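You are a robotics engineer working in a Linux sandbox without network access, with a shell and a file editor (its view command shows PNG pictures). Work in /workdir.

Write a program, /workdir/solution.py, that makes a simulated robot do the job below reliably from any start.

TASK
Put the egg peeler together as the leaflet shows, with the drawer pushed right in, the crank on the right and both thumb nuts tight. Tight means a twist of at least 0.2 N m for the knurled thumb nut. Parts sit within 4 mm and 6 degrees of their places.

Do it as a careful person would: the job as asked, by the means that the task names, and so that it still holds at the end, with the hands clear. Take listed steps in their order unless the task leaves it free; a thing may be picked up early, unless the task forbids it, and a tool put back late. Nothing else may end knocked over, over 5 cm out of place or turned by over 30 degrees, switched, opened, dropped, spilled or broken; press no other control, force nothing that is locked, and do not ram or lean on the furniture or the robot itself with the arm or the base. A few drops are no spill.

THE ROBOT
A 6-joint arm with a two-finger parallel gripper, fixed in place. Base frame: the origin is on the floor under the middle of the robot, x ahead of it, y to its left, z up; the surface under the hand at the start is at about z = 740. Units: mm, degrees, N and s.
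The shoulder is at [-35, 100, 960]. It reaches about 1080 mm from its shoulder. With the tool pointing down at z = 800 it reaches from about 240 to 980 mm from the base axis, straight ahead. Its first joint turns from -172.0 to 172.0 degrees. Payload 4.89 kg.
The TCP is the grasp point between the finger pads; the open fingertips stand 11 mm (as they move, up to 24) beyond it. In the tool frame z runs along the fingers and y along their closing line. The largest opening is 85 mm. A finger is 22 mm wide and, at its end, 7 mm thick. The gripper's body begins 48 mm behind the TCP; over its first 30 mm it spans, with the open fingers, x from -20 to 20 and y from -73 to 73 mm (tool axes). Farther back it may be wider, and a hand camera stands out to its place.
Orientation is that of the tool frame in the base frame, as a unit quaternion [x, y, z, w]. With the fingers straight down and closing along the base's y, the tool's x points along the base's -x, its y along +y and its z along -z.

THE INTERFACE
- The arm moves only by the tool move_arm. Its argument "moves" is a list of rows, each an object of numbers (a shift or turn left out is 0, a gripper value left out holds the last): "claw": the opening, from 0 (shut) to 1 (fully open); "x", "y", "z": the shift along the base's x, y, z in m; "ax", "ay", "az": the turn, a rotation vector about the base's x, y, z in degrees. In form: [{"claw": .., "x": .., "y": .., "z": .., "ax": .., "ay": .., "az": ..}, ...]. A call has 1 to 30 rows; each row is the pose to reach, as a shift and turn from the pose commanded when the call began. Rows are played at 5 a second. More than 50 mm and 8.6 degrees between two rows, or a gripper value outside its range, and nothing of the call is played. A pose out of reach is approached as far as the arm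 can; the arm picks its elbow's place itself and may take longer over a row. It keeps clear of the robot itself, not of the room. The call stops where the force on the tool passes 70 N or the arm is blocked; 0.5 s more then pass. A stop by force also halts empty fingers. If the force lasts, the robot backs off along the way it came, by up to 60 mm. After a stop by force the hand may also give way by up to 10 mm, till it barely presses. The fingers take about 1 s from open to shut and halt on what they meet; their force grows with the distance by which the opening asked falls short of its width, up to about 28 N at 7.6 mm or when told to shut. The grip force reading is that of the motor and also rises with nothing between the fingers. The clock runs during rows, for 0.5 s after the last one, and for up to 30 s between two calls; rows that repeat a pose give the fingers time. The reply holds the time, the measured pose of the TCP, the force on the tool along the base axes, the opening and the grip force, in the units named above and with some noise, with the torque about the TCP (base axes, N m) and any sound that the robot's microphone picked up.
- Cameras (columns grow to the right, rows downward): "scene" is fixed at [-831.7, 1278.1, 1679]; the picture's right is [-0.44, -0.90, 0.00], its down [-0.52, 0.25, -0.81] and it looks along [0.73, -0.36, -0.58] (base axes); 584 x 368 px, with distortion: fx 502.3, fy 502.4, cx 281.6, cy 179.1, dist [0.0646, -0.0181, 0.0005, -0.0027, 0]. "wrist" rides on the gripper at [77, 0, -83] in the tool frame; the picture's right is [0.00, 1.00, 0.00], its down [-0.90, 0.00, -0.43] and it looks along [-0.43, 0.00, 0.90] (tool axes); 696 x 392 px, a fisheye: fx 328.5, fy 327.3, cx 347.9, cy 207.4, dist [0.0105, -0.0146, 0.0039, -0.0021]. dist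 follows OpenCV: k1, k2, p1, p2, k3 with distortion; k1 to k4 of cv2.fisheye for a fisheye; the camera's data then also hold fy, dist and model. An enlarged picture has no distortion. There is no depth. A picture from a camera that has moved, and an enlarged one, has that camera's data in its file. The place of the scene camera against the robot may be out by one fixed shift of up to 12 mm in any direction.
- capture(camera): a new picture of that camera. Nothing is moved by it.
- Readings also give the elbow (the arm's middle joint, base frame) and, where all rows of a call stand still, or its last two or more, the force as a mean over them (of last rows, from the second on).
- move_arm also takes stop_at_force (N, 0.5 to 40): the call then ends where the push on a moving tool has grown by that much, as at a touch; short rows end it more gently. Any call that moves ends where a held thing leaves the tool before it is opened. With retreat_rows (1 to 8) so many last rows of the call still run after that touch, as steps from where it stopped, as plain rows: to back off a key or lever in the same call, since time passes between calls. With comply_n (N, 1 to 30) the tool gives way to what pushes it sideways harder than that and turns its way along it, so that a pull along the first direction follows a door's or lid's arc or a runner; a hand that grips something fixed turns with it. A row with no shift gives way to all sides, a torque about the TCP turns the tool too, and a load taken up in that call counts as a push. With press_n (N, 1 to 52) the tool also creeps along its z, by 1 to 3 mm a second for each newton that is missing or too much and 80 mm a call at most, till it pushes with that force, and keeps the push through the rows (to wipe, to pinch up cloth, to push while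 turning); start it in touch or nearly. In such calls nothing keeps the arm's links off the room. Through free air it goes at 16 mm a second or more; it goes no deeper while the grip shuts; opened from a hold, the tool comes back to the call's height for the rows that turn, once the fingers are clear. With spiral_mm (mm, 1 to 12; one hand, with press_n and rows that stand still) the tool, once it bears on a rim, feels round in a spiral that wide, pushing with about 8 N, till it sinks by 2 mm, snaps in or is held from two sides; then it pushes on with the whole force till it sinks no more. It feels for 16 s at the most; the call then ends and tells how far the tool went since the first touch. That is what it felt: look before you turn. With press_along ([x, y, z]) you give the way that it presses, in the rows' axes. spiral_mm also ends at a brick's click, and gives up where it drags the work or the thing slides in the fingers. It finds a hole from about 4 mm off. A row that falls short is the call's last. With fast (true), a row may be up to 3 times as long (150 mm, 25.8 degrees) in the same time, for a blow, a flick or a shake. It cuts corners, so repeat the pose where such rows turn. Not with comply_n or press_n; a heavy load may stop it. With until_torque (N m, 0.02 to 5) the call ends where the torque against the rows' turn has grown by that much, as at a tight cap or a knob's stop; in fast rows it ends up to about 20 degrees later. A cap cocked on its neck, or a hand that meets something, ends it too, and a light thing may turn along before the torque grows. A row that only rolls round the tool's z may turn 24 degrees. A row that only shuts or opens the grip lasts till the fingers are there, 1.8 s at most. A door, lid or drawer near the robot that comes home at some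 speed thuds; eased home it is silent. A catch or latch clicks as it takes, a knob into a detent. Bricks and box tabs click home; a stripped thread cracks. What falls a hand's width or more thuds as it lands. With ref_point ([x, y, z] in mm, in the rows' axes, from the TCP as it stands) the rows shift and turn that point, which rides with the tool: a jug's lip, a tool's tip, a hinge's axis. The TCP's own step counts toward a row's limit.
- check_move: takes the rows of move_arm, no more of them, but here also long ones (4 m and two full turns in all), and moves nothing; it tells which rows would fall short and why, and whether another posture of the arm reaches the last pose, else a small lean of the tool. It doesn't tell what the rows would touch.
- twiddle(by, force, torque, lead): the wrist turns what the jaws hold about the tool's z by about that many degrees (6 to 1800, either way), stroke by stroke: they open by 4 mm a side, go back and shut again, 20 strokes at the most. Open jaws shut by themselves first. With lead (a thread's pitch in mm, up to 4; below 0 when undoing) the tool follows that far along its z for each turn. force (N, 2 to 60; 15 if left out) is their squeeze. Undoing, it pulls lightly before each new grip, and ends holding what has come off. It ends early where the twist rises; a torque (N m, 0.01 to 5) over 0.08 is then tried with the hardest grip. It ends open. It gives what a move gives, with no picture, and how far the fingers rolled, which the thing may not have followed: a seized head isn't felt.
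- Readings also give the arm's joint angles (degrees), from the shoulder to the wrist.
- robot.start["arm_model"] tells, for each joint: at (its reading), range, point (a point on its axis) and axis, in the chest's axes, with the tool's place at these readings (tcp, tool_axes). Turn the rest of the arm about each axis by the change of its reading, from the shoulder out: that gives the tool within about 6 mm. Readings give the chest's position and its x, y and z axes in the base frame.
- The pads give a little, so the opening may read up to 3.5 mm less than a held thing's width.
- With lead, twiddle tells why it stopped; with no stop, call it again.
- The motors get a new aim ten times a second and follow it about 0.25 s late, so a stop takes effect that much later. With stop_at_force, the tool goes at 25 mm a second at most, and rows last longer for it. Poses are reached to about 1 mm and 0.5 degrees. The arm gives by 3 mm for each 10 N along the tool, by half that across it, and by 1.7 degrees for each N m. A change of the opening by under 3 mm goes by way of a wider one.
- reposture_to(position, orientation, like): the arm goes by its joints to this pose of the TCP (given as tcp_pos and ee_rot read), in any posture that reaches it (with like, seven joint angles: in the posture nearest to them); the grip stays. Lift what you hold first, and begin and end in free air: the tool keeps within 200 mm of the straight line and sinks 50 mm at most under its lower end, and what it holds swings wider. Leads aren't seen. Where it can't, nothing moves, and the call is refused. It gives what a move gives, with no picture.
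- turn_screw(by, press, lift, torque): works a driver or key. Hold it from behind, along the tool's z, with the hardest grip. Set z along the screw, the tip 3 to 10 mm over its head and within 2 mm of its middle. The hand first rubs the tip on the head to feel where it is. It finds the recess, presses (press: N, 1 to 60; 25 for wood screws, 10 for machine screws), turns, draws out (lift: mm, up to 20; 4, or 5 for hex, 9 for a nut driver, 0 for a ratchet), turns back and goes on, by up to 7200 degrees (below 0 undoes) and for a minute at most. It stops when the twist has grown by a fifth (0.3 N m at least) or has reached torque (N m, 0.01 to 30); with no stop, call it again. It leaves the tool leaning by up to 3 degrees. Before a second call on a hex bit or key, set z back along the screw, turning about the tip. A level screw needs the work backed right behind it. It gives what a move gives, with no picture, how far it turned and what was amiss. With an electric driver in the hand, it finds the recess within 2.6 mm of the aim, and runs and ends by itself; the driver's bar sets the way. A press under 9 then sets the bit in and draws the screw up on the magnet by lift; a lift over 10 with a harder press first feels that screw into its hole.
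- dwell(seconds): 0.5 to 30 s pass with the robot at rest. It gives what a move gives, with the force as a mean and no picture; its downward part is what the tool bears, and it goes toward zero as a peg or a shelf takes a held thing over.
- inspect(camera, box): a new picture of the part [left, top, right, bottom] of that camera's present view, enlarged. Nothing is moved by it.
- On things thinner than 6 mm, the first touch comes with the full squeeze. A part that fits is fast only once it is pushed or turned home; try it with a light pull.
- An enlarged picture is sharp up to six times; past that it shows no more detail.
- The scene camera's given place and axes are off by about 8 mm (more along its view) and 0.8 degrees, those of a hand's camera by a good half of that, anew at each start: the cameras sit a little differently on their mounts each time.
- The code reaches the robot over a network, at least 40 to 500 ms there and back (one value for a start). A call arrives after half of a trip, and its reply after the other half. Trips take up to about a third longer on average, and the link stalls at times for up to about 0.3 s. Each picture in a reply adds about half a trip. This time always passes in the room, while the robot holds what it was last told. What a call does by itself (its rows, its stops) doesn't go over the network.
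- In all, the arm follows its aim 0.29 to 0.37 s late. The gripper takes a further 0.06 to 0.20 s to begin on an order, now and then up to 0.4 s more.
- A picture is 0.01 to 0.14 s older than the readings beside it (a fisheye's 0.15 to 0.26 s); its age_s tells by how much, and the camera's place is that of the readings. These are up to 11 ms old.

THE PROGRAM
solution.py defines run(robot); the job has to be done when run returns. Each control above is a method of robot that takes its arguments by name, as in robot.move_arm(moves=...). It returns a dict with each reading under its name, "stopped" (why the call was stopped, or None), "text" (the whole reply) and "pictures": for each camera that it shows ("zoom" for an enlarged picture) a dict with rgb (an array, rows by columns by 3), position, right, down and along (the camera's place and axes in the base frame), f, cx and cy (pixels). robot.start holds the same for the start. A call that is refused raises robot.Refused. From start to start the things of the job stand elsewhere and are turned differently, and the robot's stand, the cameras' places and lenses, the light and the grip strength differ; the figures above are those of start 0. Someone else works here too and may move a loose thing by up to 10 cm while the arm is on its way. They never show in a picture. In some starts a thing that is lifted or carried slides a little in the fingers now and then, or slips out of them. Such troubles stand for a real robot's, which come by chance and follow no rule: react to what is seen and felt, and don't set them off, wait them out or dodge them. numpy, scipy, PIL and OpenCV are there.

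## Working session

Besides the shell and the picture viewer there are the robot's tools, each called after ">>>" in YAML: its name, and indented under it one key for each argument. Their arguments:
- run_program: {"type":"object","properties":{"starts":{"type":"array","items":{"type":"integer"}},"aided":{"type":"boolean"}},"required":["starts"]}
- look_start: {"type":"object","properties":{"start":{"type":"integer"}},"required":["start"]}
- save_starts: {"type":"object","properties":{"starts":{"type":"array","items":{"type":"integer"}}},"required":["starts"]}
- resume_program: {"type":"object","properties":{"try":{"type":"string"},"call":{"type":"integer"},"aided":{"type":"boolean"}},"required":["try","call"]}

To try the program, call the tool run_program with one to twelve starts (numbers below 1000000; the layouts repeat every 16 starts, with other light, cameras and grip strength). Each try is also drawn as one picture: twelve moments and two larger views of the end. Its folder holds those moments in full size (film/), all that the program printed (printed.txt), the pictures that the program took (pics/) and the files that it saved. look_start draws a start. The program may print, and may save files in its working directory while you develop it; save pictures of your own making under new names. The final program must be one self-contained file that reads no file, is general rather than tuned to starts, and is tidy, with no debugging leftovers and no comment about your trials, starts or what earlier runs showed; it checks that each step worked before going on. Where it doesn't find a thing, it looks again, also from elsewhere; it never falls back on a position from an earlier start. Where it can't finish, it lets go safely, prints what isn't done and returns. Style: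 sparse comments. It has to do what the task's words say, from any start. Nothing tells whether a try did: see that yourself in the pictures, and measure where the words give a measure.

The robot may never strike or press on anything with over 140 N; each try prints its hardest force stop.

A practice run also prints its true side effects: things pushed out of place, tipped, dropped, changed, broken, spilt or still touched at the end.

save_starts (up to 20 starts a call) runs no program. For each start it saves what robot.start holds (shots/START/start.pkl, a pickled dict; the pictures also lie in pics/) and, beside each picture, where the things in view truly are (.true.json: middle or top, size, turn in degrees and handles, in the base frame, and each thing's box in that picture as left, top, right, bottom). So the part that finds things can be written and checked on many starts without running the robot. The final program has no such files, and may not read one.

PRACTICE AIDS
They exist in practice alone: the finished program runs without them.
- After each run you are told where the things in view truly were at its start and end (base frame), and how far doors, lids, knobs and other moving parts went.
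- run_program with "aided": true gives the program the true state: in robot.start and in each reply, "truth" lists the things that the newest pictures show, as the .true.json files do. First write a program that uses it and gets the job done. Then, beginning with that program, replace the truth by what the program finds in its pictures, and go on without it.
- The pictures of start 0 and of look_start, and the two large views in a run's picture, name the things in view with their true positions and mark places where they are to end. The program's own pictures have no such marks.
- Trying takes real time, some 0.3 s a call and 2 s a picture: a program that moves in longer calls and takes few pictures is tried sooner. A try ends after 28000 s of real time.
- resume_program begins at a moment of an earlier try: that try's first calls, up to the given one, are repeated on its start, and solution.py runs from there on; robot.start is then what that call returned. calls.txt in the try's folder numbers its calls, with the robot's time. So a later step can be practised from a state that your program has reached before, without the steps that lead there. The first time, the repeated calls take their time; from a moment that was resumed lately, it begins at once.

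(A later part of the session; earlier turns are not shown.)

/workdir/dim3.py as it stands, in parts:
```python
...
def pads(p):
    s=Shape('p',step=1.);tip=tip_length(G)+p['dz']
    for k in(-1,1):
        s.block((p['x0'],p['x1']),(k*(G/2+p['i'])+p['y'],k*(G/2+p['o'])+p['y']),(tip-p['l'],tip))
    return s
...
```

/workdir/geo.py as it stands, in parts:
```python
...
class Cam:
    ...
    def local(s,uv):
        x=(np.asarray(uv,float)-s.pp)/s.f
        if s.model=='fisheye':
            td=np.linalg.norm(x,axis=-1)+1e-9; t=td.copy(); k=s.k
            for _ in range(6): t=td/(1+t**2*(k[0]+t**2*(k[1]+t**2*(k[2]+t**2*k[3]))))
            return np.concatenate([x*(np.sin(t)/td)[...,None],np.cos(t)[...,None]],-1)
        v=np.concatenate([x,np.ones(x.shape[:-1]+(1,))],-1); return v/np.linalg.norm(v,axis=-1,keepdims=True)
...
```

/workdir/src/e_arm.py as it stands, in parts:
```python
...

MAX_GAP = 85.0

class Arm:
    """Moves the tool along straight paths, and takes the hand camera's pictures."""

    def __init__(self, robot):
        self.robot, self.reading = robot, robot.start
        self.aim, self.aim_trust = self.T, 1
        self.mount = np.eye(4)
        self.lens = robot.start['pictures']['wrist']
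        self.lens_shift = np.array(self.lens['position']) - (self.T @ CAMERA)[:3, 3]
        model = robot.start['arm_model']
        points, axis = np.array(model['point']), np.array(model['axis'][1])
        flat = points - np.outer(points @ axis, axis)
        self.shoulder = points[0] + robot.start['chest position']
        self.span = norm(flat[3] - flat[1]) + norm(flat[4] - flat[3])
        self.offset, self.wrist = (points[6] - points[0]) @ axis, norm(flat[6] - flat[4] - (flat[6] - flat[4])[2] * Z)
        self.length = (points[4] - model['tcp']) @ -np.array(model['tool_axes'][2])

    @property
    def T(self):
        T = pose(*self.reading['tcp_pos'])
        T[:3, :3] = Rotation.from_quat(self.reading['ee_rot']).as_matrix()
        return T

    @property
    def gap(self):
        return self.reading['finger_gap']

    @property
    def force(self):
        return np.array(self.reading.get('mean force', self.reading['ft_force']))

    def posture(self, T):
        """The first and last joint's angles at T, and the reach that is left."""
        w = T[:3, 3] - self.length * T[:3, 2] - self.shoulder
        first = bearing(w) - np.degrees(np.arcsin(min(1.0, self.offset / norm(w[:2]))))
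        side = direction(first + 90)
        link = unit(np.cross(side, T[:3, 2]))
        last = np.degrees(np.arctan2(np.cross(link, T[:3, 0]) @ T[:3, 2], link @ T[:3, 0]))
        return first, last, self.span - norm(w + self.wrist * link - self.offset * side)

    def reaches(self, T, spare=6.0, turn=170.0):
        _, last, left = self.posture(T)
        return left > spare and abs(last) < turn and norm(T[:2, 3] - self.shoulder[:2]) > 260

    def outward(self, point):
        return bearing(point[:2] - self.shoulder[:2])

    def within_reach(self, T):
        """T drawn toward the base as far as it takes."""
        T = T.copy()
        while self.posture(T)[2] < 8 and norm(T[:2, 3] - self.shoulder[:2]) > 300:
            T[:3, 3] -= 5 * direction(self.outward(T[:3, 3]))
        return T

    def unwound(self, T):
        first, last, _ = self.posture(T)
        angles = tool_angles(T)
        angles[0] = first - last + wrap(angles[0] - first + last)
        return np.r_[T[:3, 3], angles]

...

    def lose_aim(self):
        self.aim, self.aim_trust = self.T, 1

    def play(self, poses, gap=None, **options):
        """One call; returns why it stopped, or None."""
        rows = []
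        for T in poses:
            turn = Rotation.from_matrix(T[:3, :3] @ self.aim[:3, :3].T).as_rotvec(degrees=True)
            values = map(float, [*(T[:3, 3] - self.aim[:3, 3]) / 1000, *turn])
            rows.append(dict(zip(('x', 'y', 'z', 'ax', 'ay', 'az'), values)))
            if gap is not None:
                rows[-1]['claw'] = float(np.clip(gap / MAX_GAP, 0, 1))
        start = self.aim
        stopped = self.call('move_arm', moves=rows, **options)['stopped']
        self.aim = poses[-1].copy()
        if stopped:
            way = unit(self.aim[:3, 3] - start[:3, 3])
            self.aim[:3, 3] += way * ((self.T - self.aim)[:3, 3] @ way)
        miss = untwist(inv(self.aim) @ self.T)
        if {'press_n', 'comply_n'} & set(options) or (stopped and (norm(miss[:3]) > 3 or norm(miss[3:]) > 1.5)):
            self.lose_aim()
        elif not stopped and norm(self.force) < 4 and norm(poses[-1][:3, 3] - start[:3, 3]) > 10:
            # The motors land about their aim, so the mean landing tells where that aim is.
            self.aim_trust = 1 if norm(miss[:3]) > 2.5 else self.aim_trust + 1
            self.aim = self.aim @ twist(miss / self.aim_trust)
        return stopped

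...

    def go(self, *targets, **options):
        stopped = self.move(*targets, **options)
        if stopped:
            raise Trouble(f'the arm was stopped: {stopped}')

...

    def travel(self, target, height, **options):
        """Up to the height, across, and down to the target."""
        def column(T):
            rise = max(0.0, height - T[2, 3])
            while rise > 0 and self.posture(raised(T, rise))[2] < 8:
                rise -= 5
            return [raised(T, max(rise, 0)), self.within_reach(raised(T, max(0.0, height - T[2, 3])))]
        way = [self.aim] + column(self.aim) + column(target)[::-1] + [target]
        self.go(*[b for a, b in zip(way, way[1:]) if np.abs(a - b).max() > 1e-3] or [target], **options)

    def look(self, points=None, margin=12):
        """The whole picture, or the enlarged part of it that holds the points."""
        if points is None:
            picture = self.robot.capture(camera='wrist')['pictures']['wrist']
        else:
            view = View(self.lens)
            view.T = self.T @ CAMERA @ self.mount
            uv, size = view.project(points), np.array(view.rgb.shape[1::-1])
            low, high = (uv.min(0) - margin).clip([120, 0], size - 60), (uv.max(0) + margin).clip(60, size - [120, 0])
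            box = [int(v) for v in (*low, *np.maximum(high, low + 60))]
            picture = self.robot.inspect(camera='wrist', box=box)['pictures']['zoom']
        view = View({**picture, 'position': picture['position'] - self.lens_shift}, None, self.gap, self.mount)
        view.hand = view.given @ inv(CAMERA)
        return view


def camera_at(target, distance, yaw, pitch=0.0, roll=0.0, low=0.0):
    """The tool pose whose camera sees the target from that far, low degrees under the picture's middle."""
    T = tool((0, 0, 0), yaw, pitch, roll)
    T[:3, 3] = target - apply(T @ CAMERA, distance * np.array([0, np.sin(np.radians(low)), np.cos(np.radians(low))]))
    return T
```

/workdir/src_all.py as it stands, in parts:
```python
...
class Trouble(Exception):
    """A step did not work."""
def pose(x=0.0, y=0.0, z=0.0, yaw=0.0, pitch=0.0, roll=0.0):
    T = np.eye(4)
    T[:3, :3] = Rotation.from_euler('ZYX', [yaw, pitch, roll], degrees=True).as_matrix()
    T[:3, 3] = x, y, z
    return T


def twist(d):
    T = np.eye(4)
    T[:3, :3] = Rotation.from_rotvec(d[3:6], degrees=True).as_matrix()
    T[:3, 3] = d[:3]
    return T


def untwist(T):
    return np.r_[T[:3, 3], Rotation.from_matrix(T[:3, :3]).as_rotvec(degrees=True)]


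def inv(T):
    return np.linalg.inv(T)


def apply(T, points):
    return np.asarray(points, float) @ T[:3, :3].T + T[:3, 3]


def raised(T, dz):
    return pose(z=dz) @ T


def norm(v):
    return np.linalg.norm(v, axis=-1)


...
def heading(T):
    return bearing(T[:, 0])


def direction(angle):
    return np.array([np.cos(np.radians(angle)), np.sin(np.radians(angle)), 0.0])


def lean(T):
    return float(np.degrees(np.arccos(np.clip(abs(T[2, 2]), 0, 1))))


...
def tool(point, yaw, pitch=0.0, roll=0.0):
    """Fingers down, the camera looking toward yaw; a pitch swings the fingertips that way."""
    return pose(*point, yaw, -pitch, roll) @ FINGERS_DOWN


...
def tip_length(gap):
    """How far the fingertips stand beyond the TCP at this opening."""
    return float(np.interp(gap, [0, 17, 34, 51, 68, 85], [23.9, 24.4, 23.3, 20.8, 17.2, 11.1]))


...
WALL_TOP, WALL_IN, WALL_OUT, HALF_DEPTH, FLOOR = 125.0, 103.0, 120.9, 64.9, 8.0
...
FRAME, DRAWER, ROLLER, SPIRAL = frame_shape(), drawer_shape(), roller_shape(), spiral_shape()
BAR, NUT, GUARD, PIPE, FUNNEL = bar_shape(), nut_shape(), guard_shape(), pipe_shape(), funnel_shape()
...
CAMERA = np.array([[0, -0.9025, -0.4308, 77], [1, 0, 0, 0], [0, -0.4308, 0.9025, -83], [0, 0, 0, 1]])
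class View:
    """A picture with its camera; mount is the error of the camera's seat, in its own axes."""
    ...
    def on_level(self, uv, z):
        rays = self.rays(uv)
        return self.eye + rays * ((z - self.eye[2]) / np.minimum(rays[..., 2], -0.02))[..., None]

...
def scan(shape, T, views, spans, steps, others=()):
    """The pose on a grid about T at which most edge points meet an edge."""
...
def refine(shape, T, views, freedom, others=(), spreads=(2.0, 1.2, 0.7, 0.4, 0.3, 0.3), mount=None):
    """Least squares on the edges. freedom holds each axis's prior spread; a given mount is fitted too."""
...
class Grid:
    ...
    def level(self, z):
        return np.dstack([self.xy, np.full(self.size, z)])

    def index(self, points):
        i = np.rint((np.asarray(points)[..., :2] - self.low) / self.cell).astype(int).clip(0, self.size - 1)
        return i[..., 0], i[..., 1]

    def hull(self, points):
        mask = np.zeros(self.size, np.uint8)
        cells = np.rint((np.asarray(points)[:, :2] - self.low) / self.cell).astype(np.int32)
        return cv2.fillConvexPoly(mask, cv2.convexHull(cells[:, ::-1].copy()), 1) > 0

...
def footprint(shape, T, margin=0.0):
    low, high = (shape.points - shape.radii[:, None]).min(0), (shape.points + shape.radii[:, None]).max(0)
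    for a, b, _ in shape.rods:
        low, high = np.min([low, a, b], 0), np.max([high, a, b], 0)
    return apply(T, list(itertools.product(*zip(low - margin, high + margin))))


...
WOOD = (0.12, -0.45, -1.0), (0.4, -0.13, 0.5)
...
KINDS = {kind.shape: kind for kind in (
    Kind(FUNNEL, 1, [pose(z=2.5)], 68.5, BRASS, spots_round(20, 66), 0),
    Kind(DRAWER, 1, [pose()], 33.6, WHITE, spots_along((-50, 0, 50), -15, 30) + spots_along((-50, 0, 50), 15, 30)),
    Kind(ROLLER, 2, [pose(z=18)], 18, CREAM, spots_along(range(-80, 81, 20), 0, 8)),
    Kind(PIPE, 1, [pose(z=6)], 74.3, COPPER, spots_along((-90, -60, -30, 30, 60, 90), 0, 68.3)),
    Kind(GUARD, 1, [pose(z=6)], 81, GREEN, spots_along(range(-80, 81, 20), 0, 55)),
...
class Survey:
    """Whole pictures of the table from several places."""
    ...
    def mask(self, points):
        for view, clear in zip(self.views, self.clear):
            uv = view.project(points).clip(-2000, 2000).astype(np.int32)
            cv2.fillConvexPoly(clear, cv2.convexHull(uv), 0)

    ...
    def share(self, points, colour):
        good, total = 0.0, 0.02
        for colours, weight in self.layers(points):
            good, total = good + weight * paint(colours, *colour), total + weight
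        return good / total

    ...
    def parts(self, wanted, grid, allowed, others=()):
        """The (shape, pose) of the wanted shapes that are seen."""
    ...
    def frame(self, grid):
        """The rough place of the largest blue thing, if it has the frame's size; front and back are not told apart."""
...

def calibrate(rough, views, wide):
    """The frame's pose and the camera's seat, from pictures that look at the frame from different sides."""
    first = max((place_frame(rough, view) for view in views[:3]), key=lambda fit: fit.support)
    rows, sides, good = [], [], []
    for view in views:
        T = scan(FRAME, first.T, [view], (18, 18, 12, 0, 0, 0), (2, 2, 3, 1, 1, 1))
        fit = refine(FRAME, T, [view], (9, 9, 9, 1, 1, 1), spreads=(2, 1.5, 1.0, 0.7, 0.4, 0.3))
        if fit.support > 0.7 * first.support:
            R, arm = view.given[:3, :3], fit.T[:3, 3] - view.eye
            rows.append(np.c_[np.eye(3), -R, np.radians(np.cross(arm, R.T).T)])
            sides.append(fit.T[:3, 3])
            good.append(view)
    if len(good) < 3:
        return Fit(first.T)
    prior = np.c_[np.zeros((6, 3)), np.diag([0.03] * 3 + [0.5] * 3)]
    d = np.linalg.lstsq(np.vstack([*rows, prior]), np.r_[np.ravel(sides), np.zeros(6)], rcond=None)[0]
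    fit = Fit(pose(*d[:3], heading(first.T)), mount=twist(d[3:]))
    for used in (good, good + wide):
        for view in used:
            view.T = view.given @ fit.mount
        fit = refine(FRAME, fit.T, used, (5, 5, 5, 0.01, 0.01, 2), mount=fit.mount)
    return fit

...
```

>>> run_program:
  starts: [22,30]
  aided: true

```text
start 22: the program ran to its end; ended at 127 s after 50 calls; force stops 0; side effects: none; picture: runs/012_start22/film.png
truly, at the start (base frame, mm): egg peeler frame middle [332.0, 728.0, 817.0], turned -89.0 degrees; shell drawer middle [48.0, 613.0, 757.0], turned 138.0 degrees; rubber roller middle [-54.0, 811.0, 761.0], turned 42.0 degrees; rubber roller middle [-11.0, 763.0, 761.0], turned 42.0 degrees; feed spiral with crank middle [-115.0, 912.0, 752.0], turned 33.0 degrees; bearing bar middle [237.0, 523.0, 748.0], turned -59.0 degrees; bearing bar middle [265.0, 419.0, 748.0], turned -36.0 degrees; copper spray pipe middle [449.0, 410.0, 790.0], turned 49.0 degrees; water funnel middle [440.0, 517.0, 778.0], turned -24.0 degrees; splash guard middle [518.0, 350.0, 783.0], turned 49.0 degrees; knurled thumb nut middle [320.0, 498.0, 747.0], turned -38.0 degrees; knurled thumb nut middle [386.0, 434.0, 747.0], turned -64.0 degrees; roller rest middle [-32.0, 787.0, 749.0], turned -48.0 degrees
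truly, at the end (base frame, mm): egg peeler frame middle [334.0, 719.0, 817.0], turned -88.0 degrees; shell drawer middle [48.0, 613.0, 757.0], turned 138.0 degrees; rubber roller middle [-54.0, 811.0, 761.0], turned 42.0 degrees; rubber roller middle [-11.0, 763.0, 761.0], turned 42.0 degrees; feed spiral with crank middle [-115.0, 912.0, 752.0], turned 33.0 degrees; bearing bar middle [237.0, 523.0, 748.0], turned -59.0 degrees; bearing bar middle [265.0, 419.0, 748.0], turned -36.0 degrees; copper spray pipe middle [449.0, 410.0, 790.0], turned 49.0 degrees; water funnel middle [440.0, 517.0, 778.0], turned -24.0 degrees; splash guard middle [518.0, 350.0, 783.0], turned 49.0 degrees; knurled thumb nut middle [320.0, 498.0, 747.0], turned -38.0 degrees; knurled thumb nut middle [386.0, 434.0, 747.0], turned -64.0 degrees; funnel block middle [440.0, 517.0, 750.0], turned -24.0 degrees; drying stand middle [483.0, 380.0, 752.0], turned -41.0 degrees; blue tea mug middle [785.0, 573.0, 780.0], turned 75.0 degrees
None None force [0.8 1.3 3.2] [-0.12, -0.04, -1.95] gap 85.6 lag [ 0.4 -0.3 -1.1 -0.2 -0.   2.7] miss [ 3.6  0.2 -4. ]
None None force [1.1 2.3 4.5] [-0.16, 0.05, 1.99] gap 85.8 lag [ 0.   0.4 -0.9  0.1 -0.1 -3.9] miss [3.  0.2 4. ]
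None None force [5.5 5.5 0.3] [0.12, 0.03, -1.07] gap 85.3 lag [ 3.4 -1.6 -0.9  0.3  0.   1.5] miss [-1.3  3.8 -2. ]
None None force [-8.5  4.8  0.7] [-0.03, -0.05, 1.28] gap 85.3 lag [-3.6 -3.6 -0.3  0.2 -0.3 -2.9] miss [-5.5 -4.4  3. ]
None None force [-3.3 -7.   2.8] [-0.11, 0.03, 1.15] gap 85.8 lag [-1.8  2.3 -0.4 -0.2 -0.2 -2.3] miss [16.4 -0.8  2. ]
None None force [-2.9  6.6  1.9] [0.0, -0.08, -1.14] gap 85.6 lag [-1.4 -1.9 -1.6  0.2 -0.3  1.7] miss [-13.6  -0.4  -2. ]
None None force [-2.8 -8.1  2.5] [-0.29, -0.1, -1.07] gap 85.4 lag [-0.4 -2.4 -0.6  0.3  0.   1.8] miss [15.7 -0.7 -2. ]
None None force [5.  5.6 0.7] [-0.08, 0.04, 0.99] gap 85.4 lag [-2.9  0.9 -1.2 -0.3 -0.4 -1.9] miss [-6.2  2.7  2. ]

start 30: the program ran to its end; ended at 195 s after 58 calls; force stops 0; side effects: none; picture: runs/012_start30/film.png
truly, at the start (base frame, mm): egg peeler frame middle [331.0, 700.0, 817.0], turned -47.0 degrees; shell drawer middle [168.0, 562.0, 757.0], turned -50.0 degrees; rubber roller middle [63.0, 818.0, 761.0], turned 62.0 degrees; rubber roller middle [119.0, 787.0, 761.0], turned 62.0 degrees; feed spiral with crank middle [-55.0, 898.0, 752.0], turned 33.0 degrees; bearing bar middle [559.0, 758.0, 748.0], turned -137.0 degrees; bearing bar middle [307.0, 398.0, 748.0], turned 131.0 degrees; copper spray pipe middle [493.0, 349.0, 790.0], turned 45.0 degrees; water funnel middle [366.0, 360.0, 773.0], turned -146.0 degrees; splash guard middle [558.0, 284.0, 783.0], turned 45.0 degrees; knurled thumb nut middle [415.0, 478.0, 747.0], turned 66.0 degrees; knurled thumb nut middle [386.0, 524.0, 747.0], turned -172.0 degrees; roller rest middle [91.0, 802.0, 749.0], turned -28.0 degrees
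truly, at the end (base frame, mm): egg peeler frame middle [217.0, 660.0, 817.0], turned 164.0 degrees; shell drawer middle [139.0, 452.0, 757.0], turned -29.0 degrees; rubber roller middle [56.0, 819.0, 761.0], turned 55.0 degrees; rubber roller middle [108.0, 783.0, 761.0], turned 55.0 degrees; feed spiral with crank middle [-55.0, 898.0, 752.0], turned 33.0 degrees; bearing bar middle [559.0, 758.0, 748.0], turned -137.0 degrees; bearing bar middle [307.0, 398.0, 748.0], turned 131.0 degrees; copper spray pipe middle [493.0, 349.0, 790.0], turned 45.0 degrees; water funnel middle [366.0, 360.0, 773.0], turned -146.0 degrees; splash guard middle [558.0, 284.0, 783.0], turned 45.0 degrees; knurled thumb nut middle [415.0, 478.0, 747.0], turned 66.0 degrees; knurled thumb nut middle [386.0, 524.0, 747.0], turned -172.0 degrees; roller rest middle [82.0, 801.0, 749.0], turned -35.0 degrees; funnel block middle [516.0, 516.0, 750.0], turned -45.0 degrees
None None force [ 0.8 -0.4  2.5] [0.04, -0.09, -1.94] gap 85.8 lag [-0. -0. -0.  0.  0.  0.] miss [ 4.1  0.2 -6. ]
None None force [0.3 1.3 3.2] [0.0, 0.06, 1.91] gap 85.6 lag [ 0.1  0.9 -0.2  0.1  0.  -3.3] miss [2.8 0.4 4. ]
None None force [-0.6  6.8  2.3] [0.03, 0.06, -1.08] gap 85.6 lag [ 2.  -1.4 -1.   0.3  0.2  1.8] miss [-1.6  2.5 -2. ]
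None None force [-7.2 -6.3  4.7] [-0.08, -0.03, -1.22] gap 85.9 lag [-7.8  1.9 -2.3  0.2 -0.2 41.4] miss [ -4.3 -10.4   9. ]
None None force [3.  0.4 0.6] [0.05, -0.02, -0.12] gap 85.2 lag [ 0.  0.  0. -0.  0. -0.] miss [  55.9  -91.6 -134. ]
None None force [6.6 3.4 1.2] [-0.01, 0.02, -0.98] gap 85.3 lag [-1.9 -2.6 -1.   0.4 -0.3  1.8] miss [-13.6  -0.4  -2. ]
no reach
None None force [ 7.8 -6.4  2.1] [0.06, 0.13, 1.05] gap 85.4 lag [-1.3  1.8 -0.6 -0.1 -0.2 -1.9] miss [-8.4  0.9  2. ]
```

```bash
cd /workdir; python - <<'E'
import re
s=open('src/e_arm.py').read()
s=s.replace("self.aim, self.aim_trust = self.T, 1\n        self.mount","self.aim, self.landings = self.T, np.full(2, 4)\n        self.mount")
s=s.replace("""    def lose_aim(self):
        self.aim, self.aim_trust = self.T, 1
""","""    def lose_aim(self):
        self.aim, self.landings = self.T, np.ones(2, int)
""")
old=s[s.index("        miss = untwist(inv(self.aim) @ self.T)\n        if {"):s.index("    def go(self")]
new='''        miss = untwist(inv(self.aim) @ self.T).reshape(2, 3)
        astray = (norm(miss) > [3, 1.5]).any()
        if 'press_n' in options or (astray and (stopped or self.relaxed)):
            self.lose_aim()
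        elif not stopped and self.relaxed:
            # The motors land about their aim, so the mean landing tells where that aim is.
            moved = np.max([norm(untwist(inv(start) @ T).reshape(2, 3)) for T in poses], 0) > [10, 3]
            self.landings = np.minimum(self.landings + moved, 10)
            self.aim = self.aim @ twist((miss * (moved / self.landings)[:, None]).ravel())
        return stopped

    def move(self, *targets, gap=None, step=45.0, turn=8.0, rest=1, free=False, **options):
        """Straight through the targets. Only in free air may the wrist take the long way round."""
        poses, a = [], self.unwound(self.aim)
        for target in targets:
            b = self.unwound(target)
            if not free and (abs(b[3] - a[3]) > 180 or self.posture(target)[2] < 0):
                raise Trouble('a pose is out of reach')
            n = int(max(1, np.ceil(norm(b[:3] - a[:3]) / step), np.ceil(np.abs(b[3:] - a[3:]).sum() / turn)))
            poses += [tool(v[:3], *v[3:]) for v in np.linspace(a, b, n + 1)[1:]]
            a = b
        poses += poses[-1:] * rest
        while poses:
            turned = [norm(untwist(inv(self.aim) @ T)[3:]) for T in poses[:30]]
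            n = next((i for i, angle in enumerate(turned) if angle > 165), len(turned))
            stopped = self.play(poses[:n], gap, **options)
            if stopped:
                return stopped
            poses = poses[n:]
        return None

'''
s=s.replace(old,new)
s=s.replace("""    def posture(self, T):""","""    @property
    def relaxed(self):
        return norm(self.force) < 5 and norm(np.array(self.reading['ft_torque'])) < 0.4

    def posture(self, T):""")
old=s[s.index("    def travel(self"):s.index("    def look(self")]
new='''    def drawn_in(self, T, radius):
        T = self.within_reach(T)
        T[:3, 3] -= max(0.0, norm(T[:2, 3] - self.shoulder[:2]) - radius) * direction(self.outward(T[:3, 3]))
        return T

    def travel(self, target, height, **options):
        """Up to the height, across, and down to the target; wide turns are made nearer to the base."""
        def column(T):
            rise = max(0.0, height - T[2, 3])
            top = self.within_reach(raised(T, rise))
            while rise > 0 and self.posture(raised(T, rise))[2] < 8:
                rise -= 5
            return [raised(T, max(rise, 0)), top, self.drawn_in(top, SWING_RADIUS) if wide else top]
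        change = self.unwound(target) - self.unwound(self.aim)
        wide = abs(change[3]) > 25 or norm(change[:2]) > 200
        way = [self.aim, *column(self.aim), *column(target)[::-1], target]
        self.go(*[b for a, b in zip(way, way[1:]) if np.abs(a - b).max() > 1e-3] or [target], free=True, **options)

    def square_up(self, T, tolerance):
        """Swings the wrist to and fro until it lands on T's heading."""
        self.go(T)
        for attempt in range(10):
            if abs(untwist(self.T @ inv(T))[5]) < tolerance:
                break
            self.go(T @ pose(yaw=(3.5 + 0.3 * attempt) * (-1) ** attempt), T)

    def settle(self, point, target, tolerance):
        """Brings a point that rides with the tool over the target, by hops until it lands near enough."""
        for attempt in range(10):
            T = self.aim.copy()
            T[:3, 3] = target - self.T[:3, :3] @ point
            self.go(raised(T, 3), T, step=15)
            if norm((apply(self.T, point) - target)[:2]) < tolerance * (1 + attempt / 12):
                break

'''
s=s.replace(old,new)
s=s.replace("MAX_GAP = 85.0","MAX_GAP, SWING_RADIUS = 85.0, 740.0")
old=s[s.index("\n\ndef camera_at"):]
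new='''
    def viewpoint(self, target, distance, yaw, pitch, floor):
        """A pose above the floor level from which the camera sees the target, leaning outward if reach asks for it."""
        axis = np.cross(direction(self.outward(target)), Z)
        for extra, angle in itertools.product(range(0, 400, 20), range(0, 50, 5)):
            T = twist(np.r_[0, 0, 0, axis * angle]) @ tool((0, 0, 0), yaw, pitch)
            T[:3, 3] = target - apply(T @ CAMERA, (distance + extra) * np.array([0, -0.17, 0.98]))
            if self.reaches(T) and T[2, 3] >= floor:
                return T
        return None
'''
s=s.replace(old,new)
open('src/e_arm.py','w').write(s)
E
cat > src/f_bench.py <<'E'


# ---------------------------------------------------------------- what lies where

TABLE, WOOD_TOP = 740.0, 23.0


class Part:
    def __init__(self, shape, T):
        self.shape, self.T = shape, T

    def __iter__(self):
        return iter((self.shape, self.T))


def disc(radius):
    return norm(np.stack(np.indices((2 * radius + 1,) * 2), -1) - radius) <= radius + 0.3


def frame_box(F):
    return apply(F, list(itertools.product((-WALL_OUT, WALL_OUT), (-HALF_DEPTH, HALF_DEPTH), (0, WALL_TOP))))


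class Bench:
    """The frame, the parts in it and about it, and maps of the rest of the table."""

    def __init__(self, arm):
        self.arm, self.F, self.loose, self.fitted = arm, None, [], []
        self.missing = [kind.shape for kind in KINDS.values() for _ in range(kind.count)]
        scene = View(arm.robot.start['pictures']['scene'])
        self.middle = arm.outward(scene.on_level(scene.centre, TABLE))
        self.tours, self.calibrated = 0, False

    @property
    def table(self):
        return TABLE if self.F is None else self.F[2, 3]

    @property
    def top(self):
        """The level of the highest thing that the hand passes over."""
        return max(apply(T, shape.points)[:, 2].max() for shape, T in self.built())

    def built(self):
        return [(FRAME, self.F), *((shape, self.F @ T) for shape, T in self.fitted)]

    def things(self, but=None):
        return [*self.built(), *(part for part in self.loose if part is not but)]

    def polar(self, radius, angle, z):
        return self.arm.shoulder * [1, 1, 0] + radius * direction(self.middle + angle) + z * Z

    def tour(self):
        """Whole pictures from three arcs over the table; each tour takes them from other places."""
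        arm, views = self.arm, []
        aside, inward = (0, 11, -11, 22, -22)[self.tours % 5], 50 * (self.tours % 2)
        self.tours += 1
        for radius, pitch, fan in ((520, -3, (-28, 0, 28)), (690, 0, (22, 0, -22)), (865, 8, (-30, -10, 10, 30))):
            for angle in np.add(fan, aside):
                T = arm.within_reach(tool(self.polar(radius - inward, angle, TABLE + 310), self.middle + angle, pitch))
                if views:
                    arm.go(T, rest=2)
                else:
                    arm.travel(T, TABLE + 310, gap=6, rest=2)
                views.append(arm.look())
        return views

    def frame_views(self, F, sides):
        arm, views, centre = self.arm, [], apply(F, 90 * Z)
        floor = max(TABLE + 230, self.top + 60 if self.fitted else 0)
        for turn, pitch, distance in sides:
            T = arm.viewpoint(centre, distance, arm.outward(centre) + turn, pitch, floor)
            if T is not None:
                arm.travel(T, floor + 20, gap=MAX_GAP, rest=2)
                views.append(arm.look(footprint(FRAME, F)))
        return views

    def find_frame(self, wide):
        """Finds the frame and, by it, how the camera sits on the hand."""
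        centre = self.polar(720, 0, TABLE)
        rough = Survey(wide, TABLE, centre).frame(Grid([centre], 620, 3))
        if rough is None:
            return []
        views = self.frame_views(rough, ((-140, -30, 280), (-75, 0, 250), (0, -25, 340), (0, 15, 240), (75, 0, 250)))
        fit = calibrate(rough, views[2::-1] + views[3:], wide)
        note('calibrate', fit)  #dev
        if fit.support > 0.5:
            self.F, self.arm.mount, self.calibrated = fit.T, fit.mount, True
        return views

    def follow_frame(self, guess):
        """Measures the frame anew near the guess; returns whether it is there."""
        views = self.frame_views(guess, ((-75, 0, 230), (0, -10, 260), (75, 0, 230)))
        T = scan(FRAME, guess, views, (30, 30, 0, 0, 0, 12), (2, 2, 1, 1, 1, 1.5))
        others = [(shape, T @ seat) for shape, seat in self.fitted]
        fit = refine(FRAME, T, views, (5, 5, 0, 0, 0, 3), others)
        note('follow', fit, untwist(inv(guess) @ fit.T))  #dev
        if fit.support > 0.45:
            self.F = fit.T
        return fit.support > 0.45

    def survey(self, needed):
        """Finds the frame and the loose parts, and looks again from elsewhere while a needed one is missing."""
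        wide, placed = [], False
        for _ in range(3):
            wide += self.tour()
            if not placed:
                placed = self.calibrated and self.follow_frame(self.F)
            if not placed:
                self.calibrated = False
                self.find_frame(wide)
                placed = self.calibrated
            if placed:
                self.read(wide)
                if all(len(self.of(shape)) >= self.missing.count(shape) for shape in needed):
                    return
        if not placed:
            raise Trouble('the frame is not to be seen')

    def of(self, shape):
        return [part for part in self.loose if part.shape is shape]

    def read(self, views):
        centre = self.polar(720, 0, self.table)
        grid = self.grid = Grid([centre], 620, 3)
        survey = Survey(views, self.table, centre)
        bare, wood = survey.bare(grid), survey.share(grid.level(self.table + 12), WOOD) > 0.5
        survey.mask(frame_box(self.F))
        radius = norm(grid.xy - self.arm.shoulder[:2])
        allowed = (radius > 330) & (radius < 1200) & ~grid.hull(footprint(FRAME, self.F, 3))
        self.loose = [Part(*found) for found in survey.parts(self.missing, grid, allowed, self.built())]
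        note('loose', [(p.shape.name, untwist(p.T)[[0, 1, 2, 5]].round(1).tolist()) for p in self.loose])  #dev
        self.map_table(bare, wood)

    def map_table(self, bare, wood):
        """Tells the open table from wooden rests and from unknown things, which count as tall."""
        grid, base = self.grid, self.arm.shoulder * [1, 1, 0]
        corners = [footprint(*thing) for thing in self.things()]
        known = np.any([grid.hull(points) for points in corners], 0)
        among = grid.hull(np.vstack(corners))
        wood = ndimage.binary_opening(wood, disc(1))
        labels, _ = ndimage.label(wood)
        self.wood = ndimage.binary_fill_holes(wood & np.isin(labels, labels[grid.distance(among) < 60]))
        clear = ndimage.binary_opening(bare | (grid.distance(known | self.wood) < 22), disc(4))
        labels, _ = ndimage.label(clear)
        clear = labels == labels[grid.index(self.F[:3, 3])]
        labels, _ = ndimage.label(~clear)
        clear |= np.bincount(labels.ravel())[labels] * grid.cell ** 2 < 4000
        centres = np.array([T[:3, 3] for _, T in self.things()])
        beyond = grid.hull(np.vstack([*corners, base + 1.8 * (centres - base)]))
        self.open, self.unknown = clear & beyond & ~self.wood, ~clear & beyond
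        cells = self.unknown.copy()
        cells[1::3] = cells[2::3] = cells[:, 1::3] = cells[:, 2::3] = False
        heights = np.minimum(60 + 2.0 * grid.distance(clear), 270)
        self.tall = np.c_[grid.xy[cells], self.table + heights[cells], np.zeros(cells.sum())]

    def obstacles(self, near, but=None, wood=True):
        """Points with radii that outline all things about a place."""
        points = [np.c_[apply(T, shape.points), shape.radii] for shape, T in self.things(but)]
        if wood:
            points.append(np.insert(self.grid.level(self.table + WOOD_TOP)[self.wood][::3], 3, 0, axis=1))
        points = np.vstack([*points, self.tall])
        return points[norm(points[:, :2] - near[:2]) < 260]
E
cat > src/g_grips.py <<'E'


# ---------------------------------------------------------------- choosing a grip

PICK_PLAY, RELEASE_PLAY = 12.0, 8.0


def hand_boxes(gap):
    """Half of the hand as boxes that run back from a front face: x range, y range, front."""
    tip, half = tip_length(gap), gap / 2
    return np.array([(-11, 11, half, half + 7, tip), (-11, 11, half, half + 14, tip - 8),
                     (-18, 18, half, half + 30, tip - 36), (-20, 20, 0, 58 + 0.18 * gap, -48),
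                     (-55, 38, 0, 32, -70), (-28, 28, 0, 38, -70), (0, 100, 0, 25, -65), (-70, 70, 0, 70, -185)])


def clearance(T, gap, points, table):
    """The least distance of the hand at T from the points and from the table."""
    x0, x1, y0, y1, front = hand_boxes(gap).T
    lowest = T[2, 3] + np.minimum(T[2, 0] * x0, T[2, 0] * x1) - abs(T[2, 1]) * y1 + T[2, 2] * front
    x, y, z = ((points[:, :3] - T[:3, 3]) @ T[:3, :3]).T[..., None].astype(np.float32)
    gaps = np.array([np.maximum(x0 - x, x - x1), np.maximum(y0 - abs(y), abs(y) - y1), z - front])
    distance = np.sqrt((gaps.clip(0) ** 2).sum(0)) + gaps.max(0).clip(None, 0) - points[:, 3:]
    return min(distance.min(initial=np.inf), lowest.min() - table + 1)


class Grip:
    """A pinch, in the part's axes; the fingertips reach depth beyond its point."""

    def __init__(self, point, yaw, width, depth, pitch=0.0, roll=0.0, cost=0.0):
        self.width, self.pitch, self.cost = width, pitch, cost
        self.pinch = tool(point, yaw, pitch, roll)
        self.ahead = tip_length(width) - depth
        self.T = self.pinch @ pose(z=-self.ahead)


def upright_grips(point, yaws, width, depth, pitches, slack=0.0):
    """Grips whose lowest corner is level with that of the unpitched one, give or take the slack."""
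    return [Grip(point, yaw, width, depth - max(0.0, 11 * np.sin(np.radians(abs(pitch))) - slack), pitch)
            for yaw in yaws for size in pitches for pitch in {size, -size}]


def spiral_grips():
    """One pad lies on a crest of the coil, near the centre of mass."""
    grips = []
    for crest, yaw, pitch, roll, depth in itertools.product((1, 2, 3), (0, 180), range(-24, 25, 8),
                                                            range(-30, 31, 10), (10, 5)):
        angle = np.radians(roll if yaw == 0 else -roll)
        x = (crest * np.pi + angle - 1.62) * 37.2 / (2 * np.pi)
        y, z = 4.8 * (-1) ** crest * np.array([np.cos(angle), np.sin(angle)])
        grip = Grip((x, y, z), yaw, 20.4, depth, pitch, cost=0.02 * abs(x - 30) + 0.1 * (10 - depth))
        rolled = pose(x, y, z, roll=np.degrees(angle)) @ pose(-x, -y, -z)
        grip.pinch, grip.T = rolled @ grip.pinch, rolled @ grip.T
        grips.append(grip)
    return grips


FLIPS = [pose(), pose(yaw=180)]
ALL_ROUND = [pose(yaw=yaw) for yaw in range(0, 360, 15)]
SYMMETRIES = {DRAWER: [pose()], SPIRAL: [pose()], BAR: FLIPS, GUARD: FLIPS, PIPE: FLIPS, NUT: ALL_ROUND,
              FUNNEL: ALL_ROUND, ROLLER: [flip @ pose(roll=roll) for flip in FLIPS for roll in range(-30, 31, 10)]}
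GRIPS = {
    DRAWER: upright_grips((0, -70.75, 21), (0, 180), 24.5, 12, (0, 10, 20), 2),
    ROLLER: [Grip((-15, 0, 0), 0, 30, depth, pitch, cost=0.1 * (8 - depth))
             for depth in (8, 4) for pitch in (0, -8, 8, -16, 16, -24, 24)],
    SPIRAL: spiral_grips(),
    BAR: upright_grips((0, 0, 8), (0,), 18, 5, (0, 8, 16, 24)),
    NUT: upright_grips((0, 0, 9.5), (0,), 24.6, 5.5, (0, 10, 20, 30), 2),
    GUARD: upright_grips((-15, 0, 66), (0,), 3.6, 10, (0, 10, 20), 5),
    PIPE: upright_grips((0, 0, 82), (90,), 19.2, 7.5, (0, 8, 16, 24), 5),
    FUNNEL: upright_grips((0, 0, 54), (0,), 52.6, 10, (0, 8, 16, 24), 5)}


class Transfer:
    """The best way to take a part to one of several poses, each given with its cost."""

    def __init__(self, bench, part, targets, lift, grips=None):
        self.bench, self.part, self.cost = bench, part, np.inf
        on_rest = part.shape is ROLLER and part.T[2, 3] > bench.table + 18
        here = bench.obstacles(part.T[:3, 3], part, not on_rest)
        there = bench.obstacles(targets[0][0][:3, 3], part)
        sources = [(part.T @ symmetry, 0.0) for symmetry in SYMMETRIES[part.shape]]
        for grip in sorted(grips or GRIPS[part.shape], key=lambda grip: grip.cost + 0.03 * abs(grip.pitch)):
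            limit = self.cost - grip.cost
            first, source = self.best(sources, grip, PICK_PLAY, here, 40, limit)
            second, target = self.best(targets, grip, RELEASE_PLAY, there, lift, limit - first)
            if first + second < limit:
                self.cost, self.grip, self.source, self.target = grip.cost + first + second, grip, source, target

    def best(self, options, grip, play, points, lift, limit):
        arm, best = self.bench.arm, (np.inf, None)
        for P, cost in options:
            T = P @ grip.T
            cost += 0.03 * lean(T)
            if cost < min(limit, best[0]) and arm.reaches(T, 8, 166) and arm.reaches(raised(T, lift), 8, 166):
                room = clearance(T, grip.width + play, points, self.bench.table)
                cost += 0.3 * max(0.0, 4 - room) ** 2 + 0.02 * max(0.0, 15 - room) + abs(arm.posture(T)[1]) / 1000
                best = min(best, (cost, P), key=lambda option: option[0])
        return best


class Held:
    """A part in the fingers. As a shape it has the axes of the pinch, so that a fit turns it about the pads."""

    def __init__(self, part, grip):
        self.part, self.grip, self.tone = part, grip, part.shape.tone
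        self.local = inv(grip.pinch)
        self.points = apply(self.local, part.shape.points)
        self.pinch = pose(z=grip.ahead)

    @property
    def T(self):
        """The part in the tool's axes."""
        return self.pinch @ self.local

    def outline(self, eye):
        points, tangents = self.part.shape.outline(apply(self.grip.pinch, eye))
        return apply(self.local, points), tangents @ self.local[:3, :3].T
E
```

```text
(no output)
```

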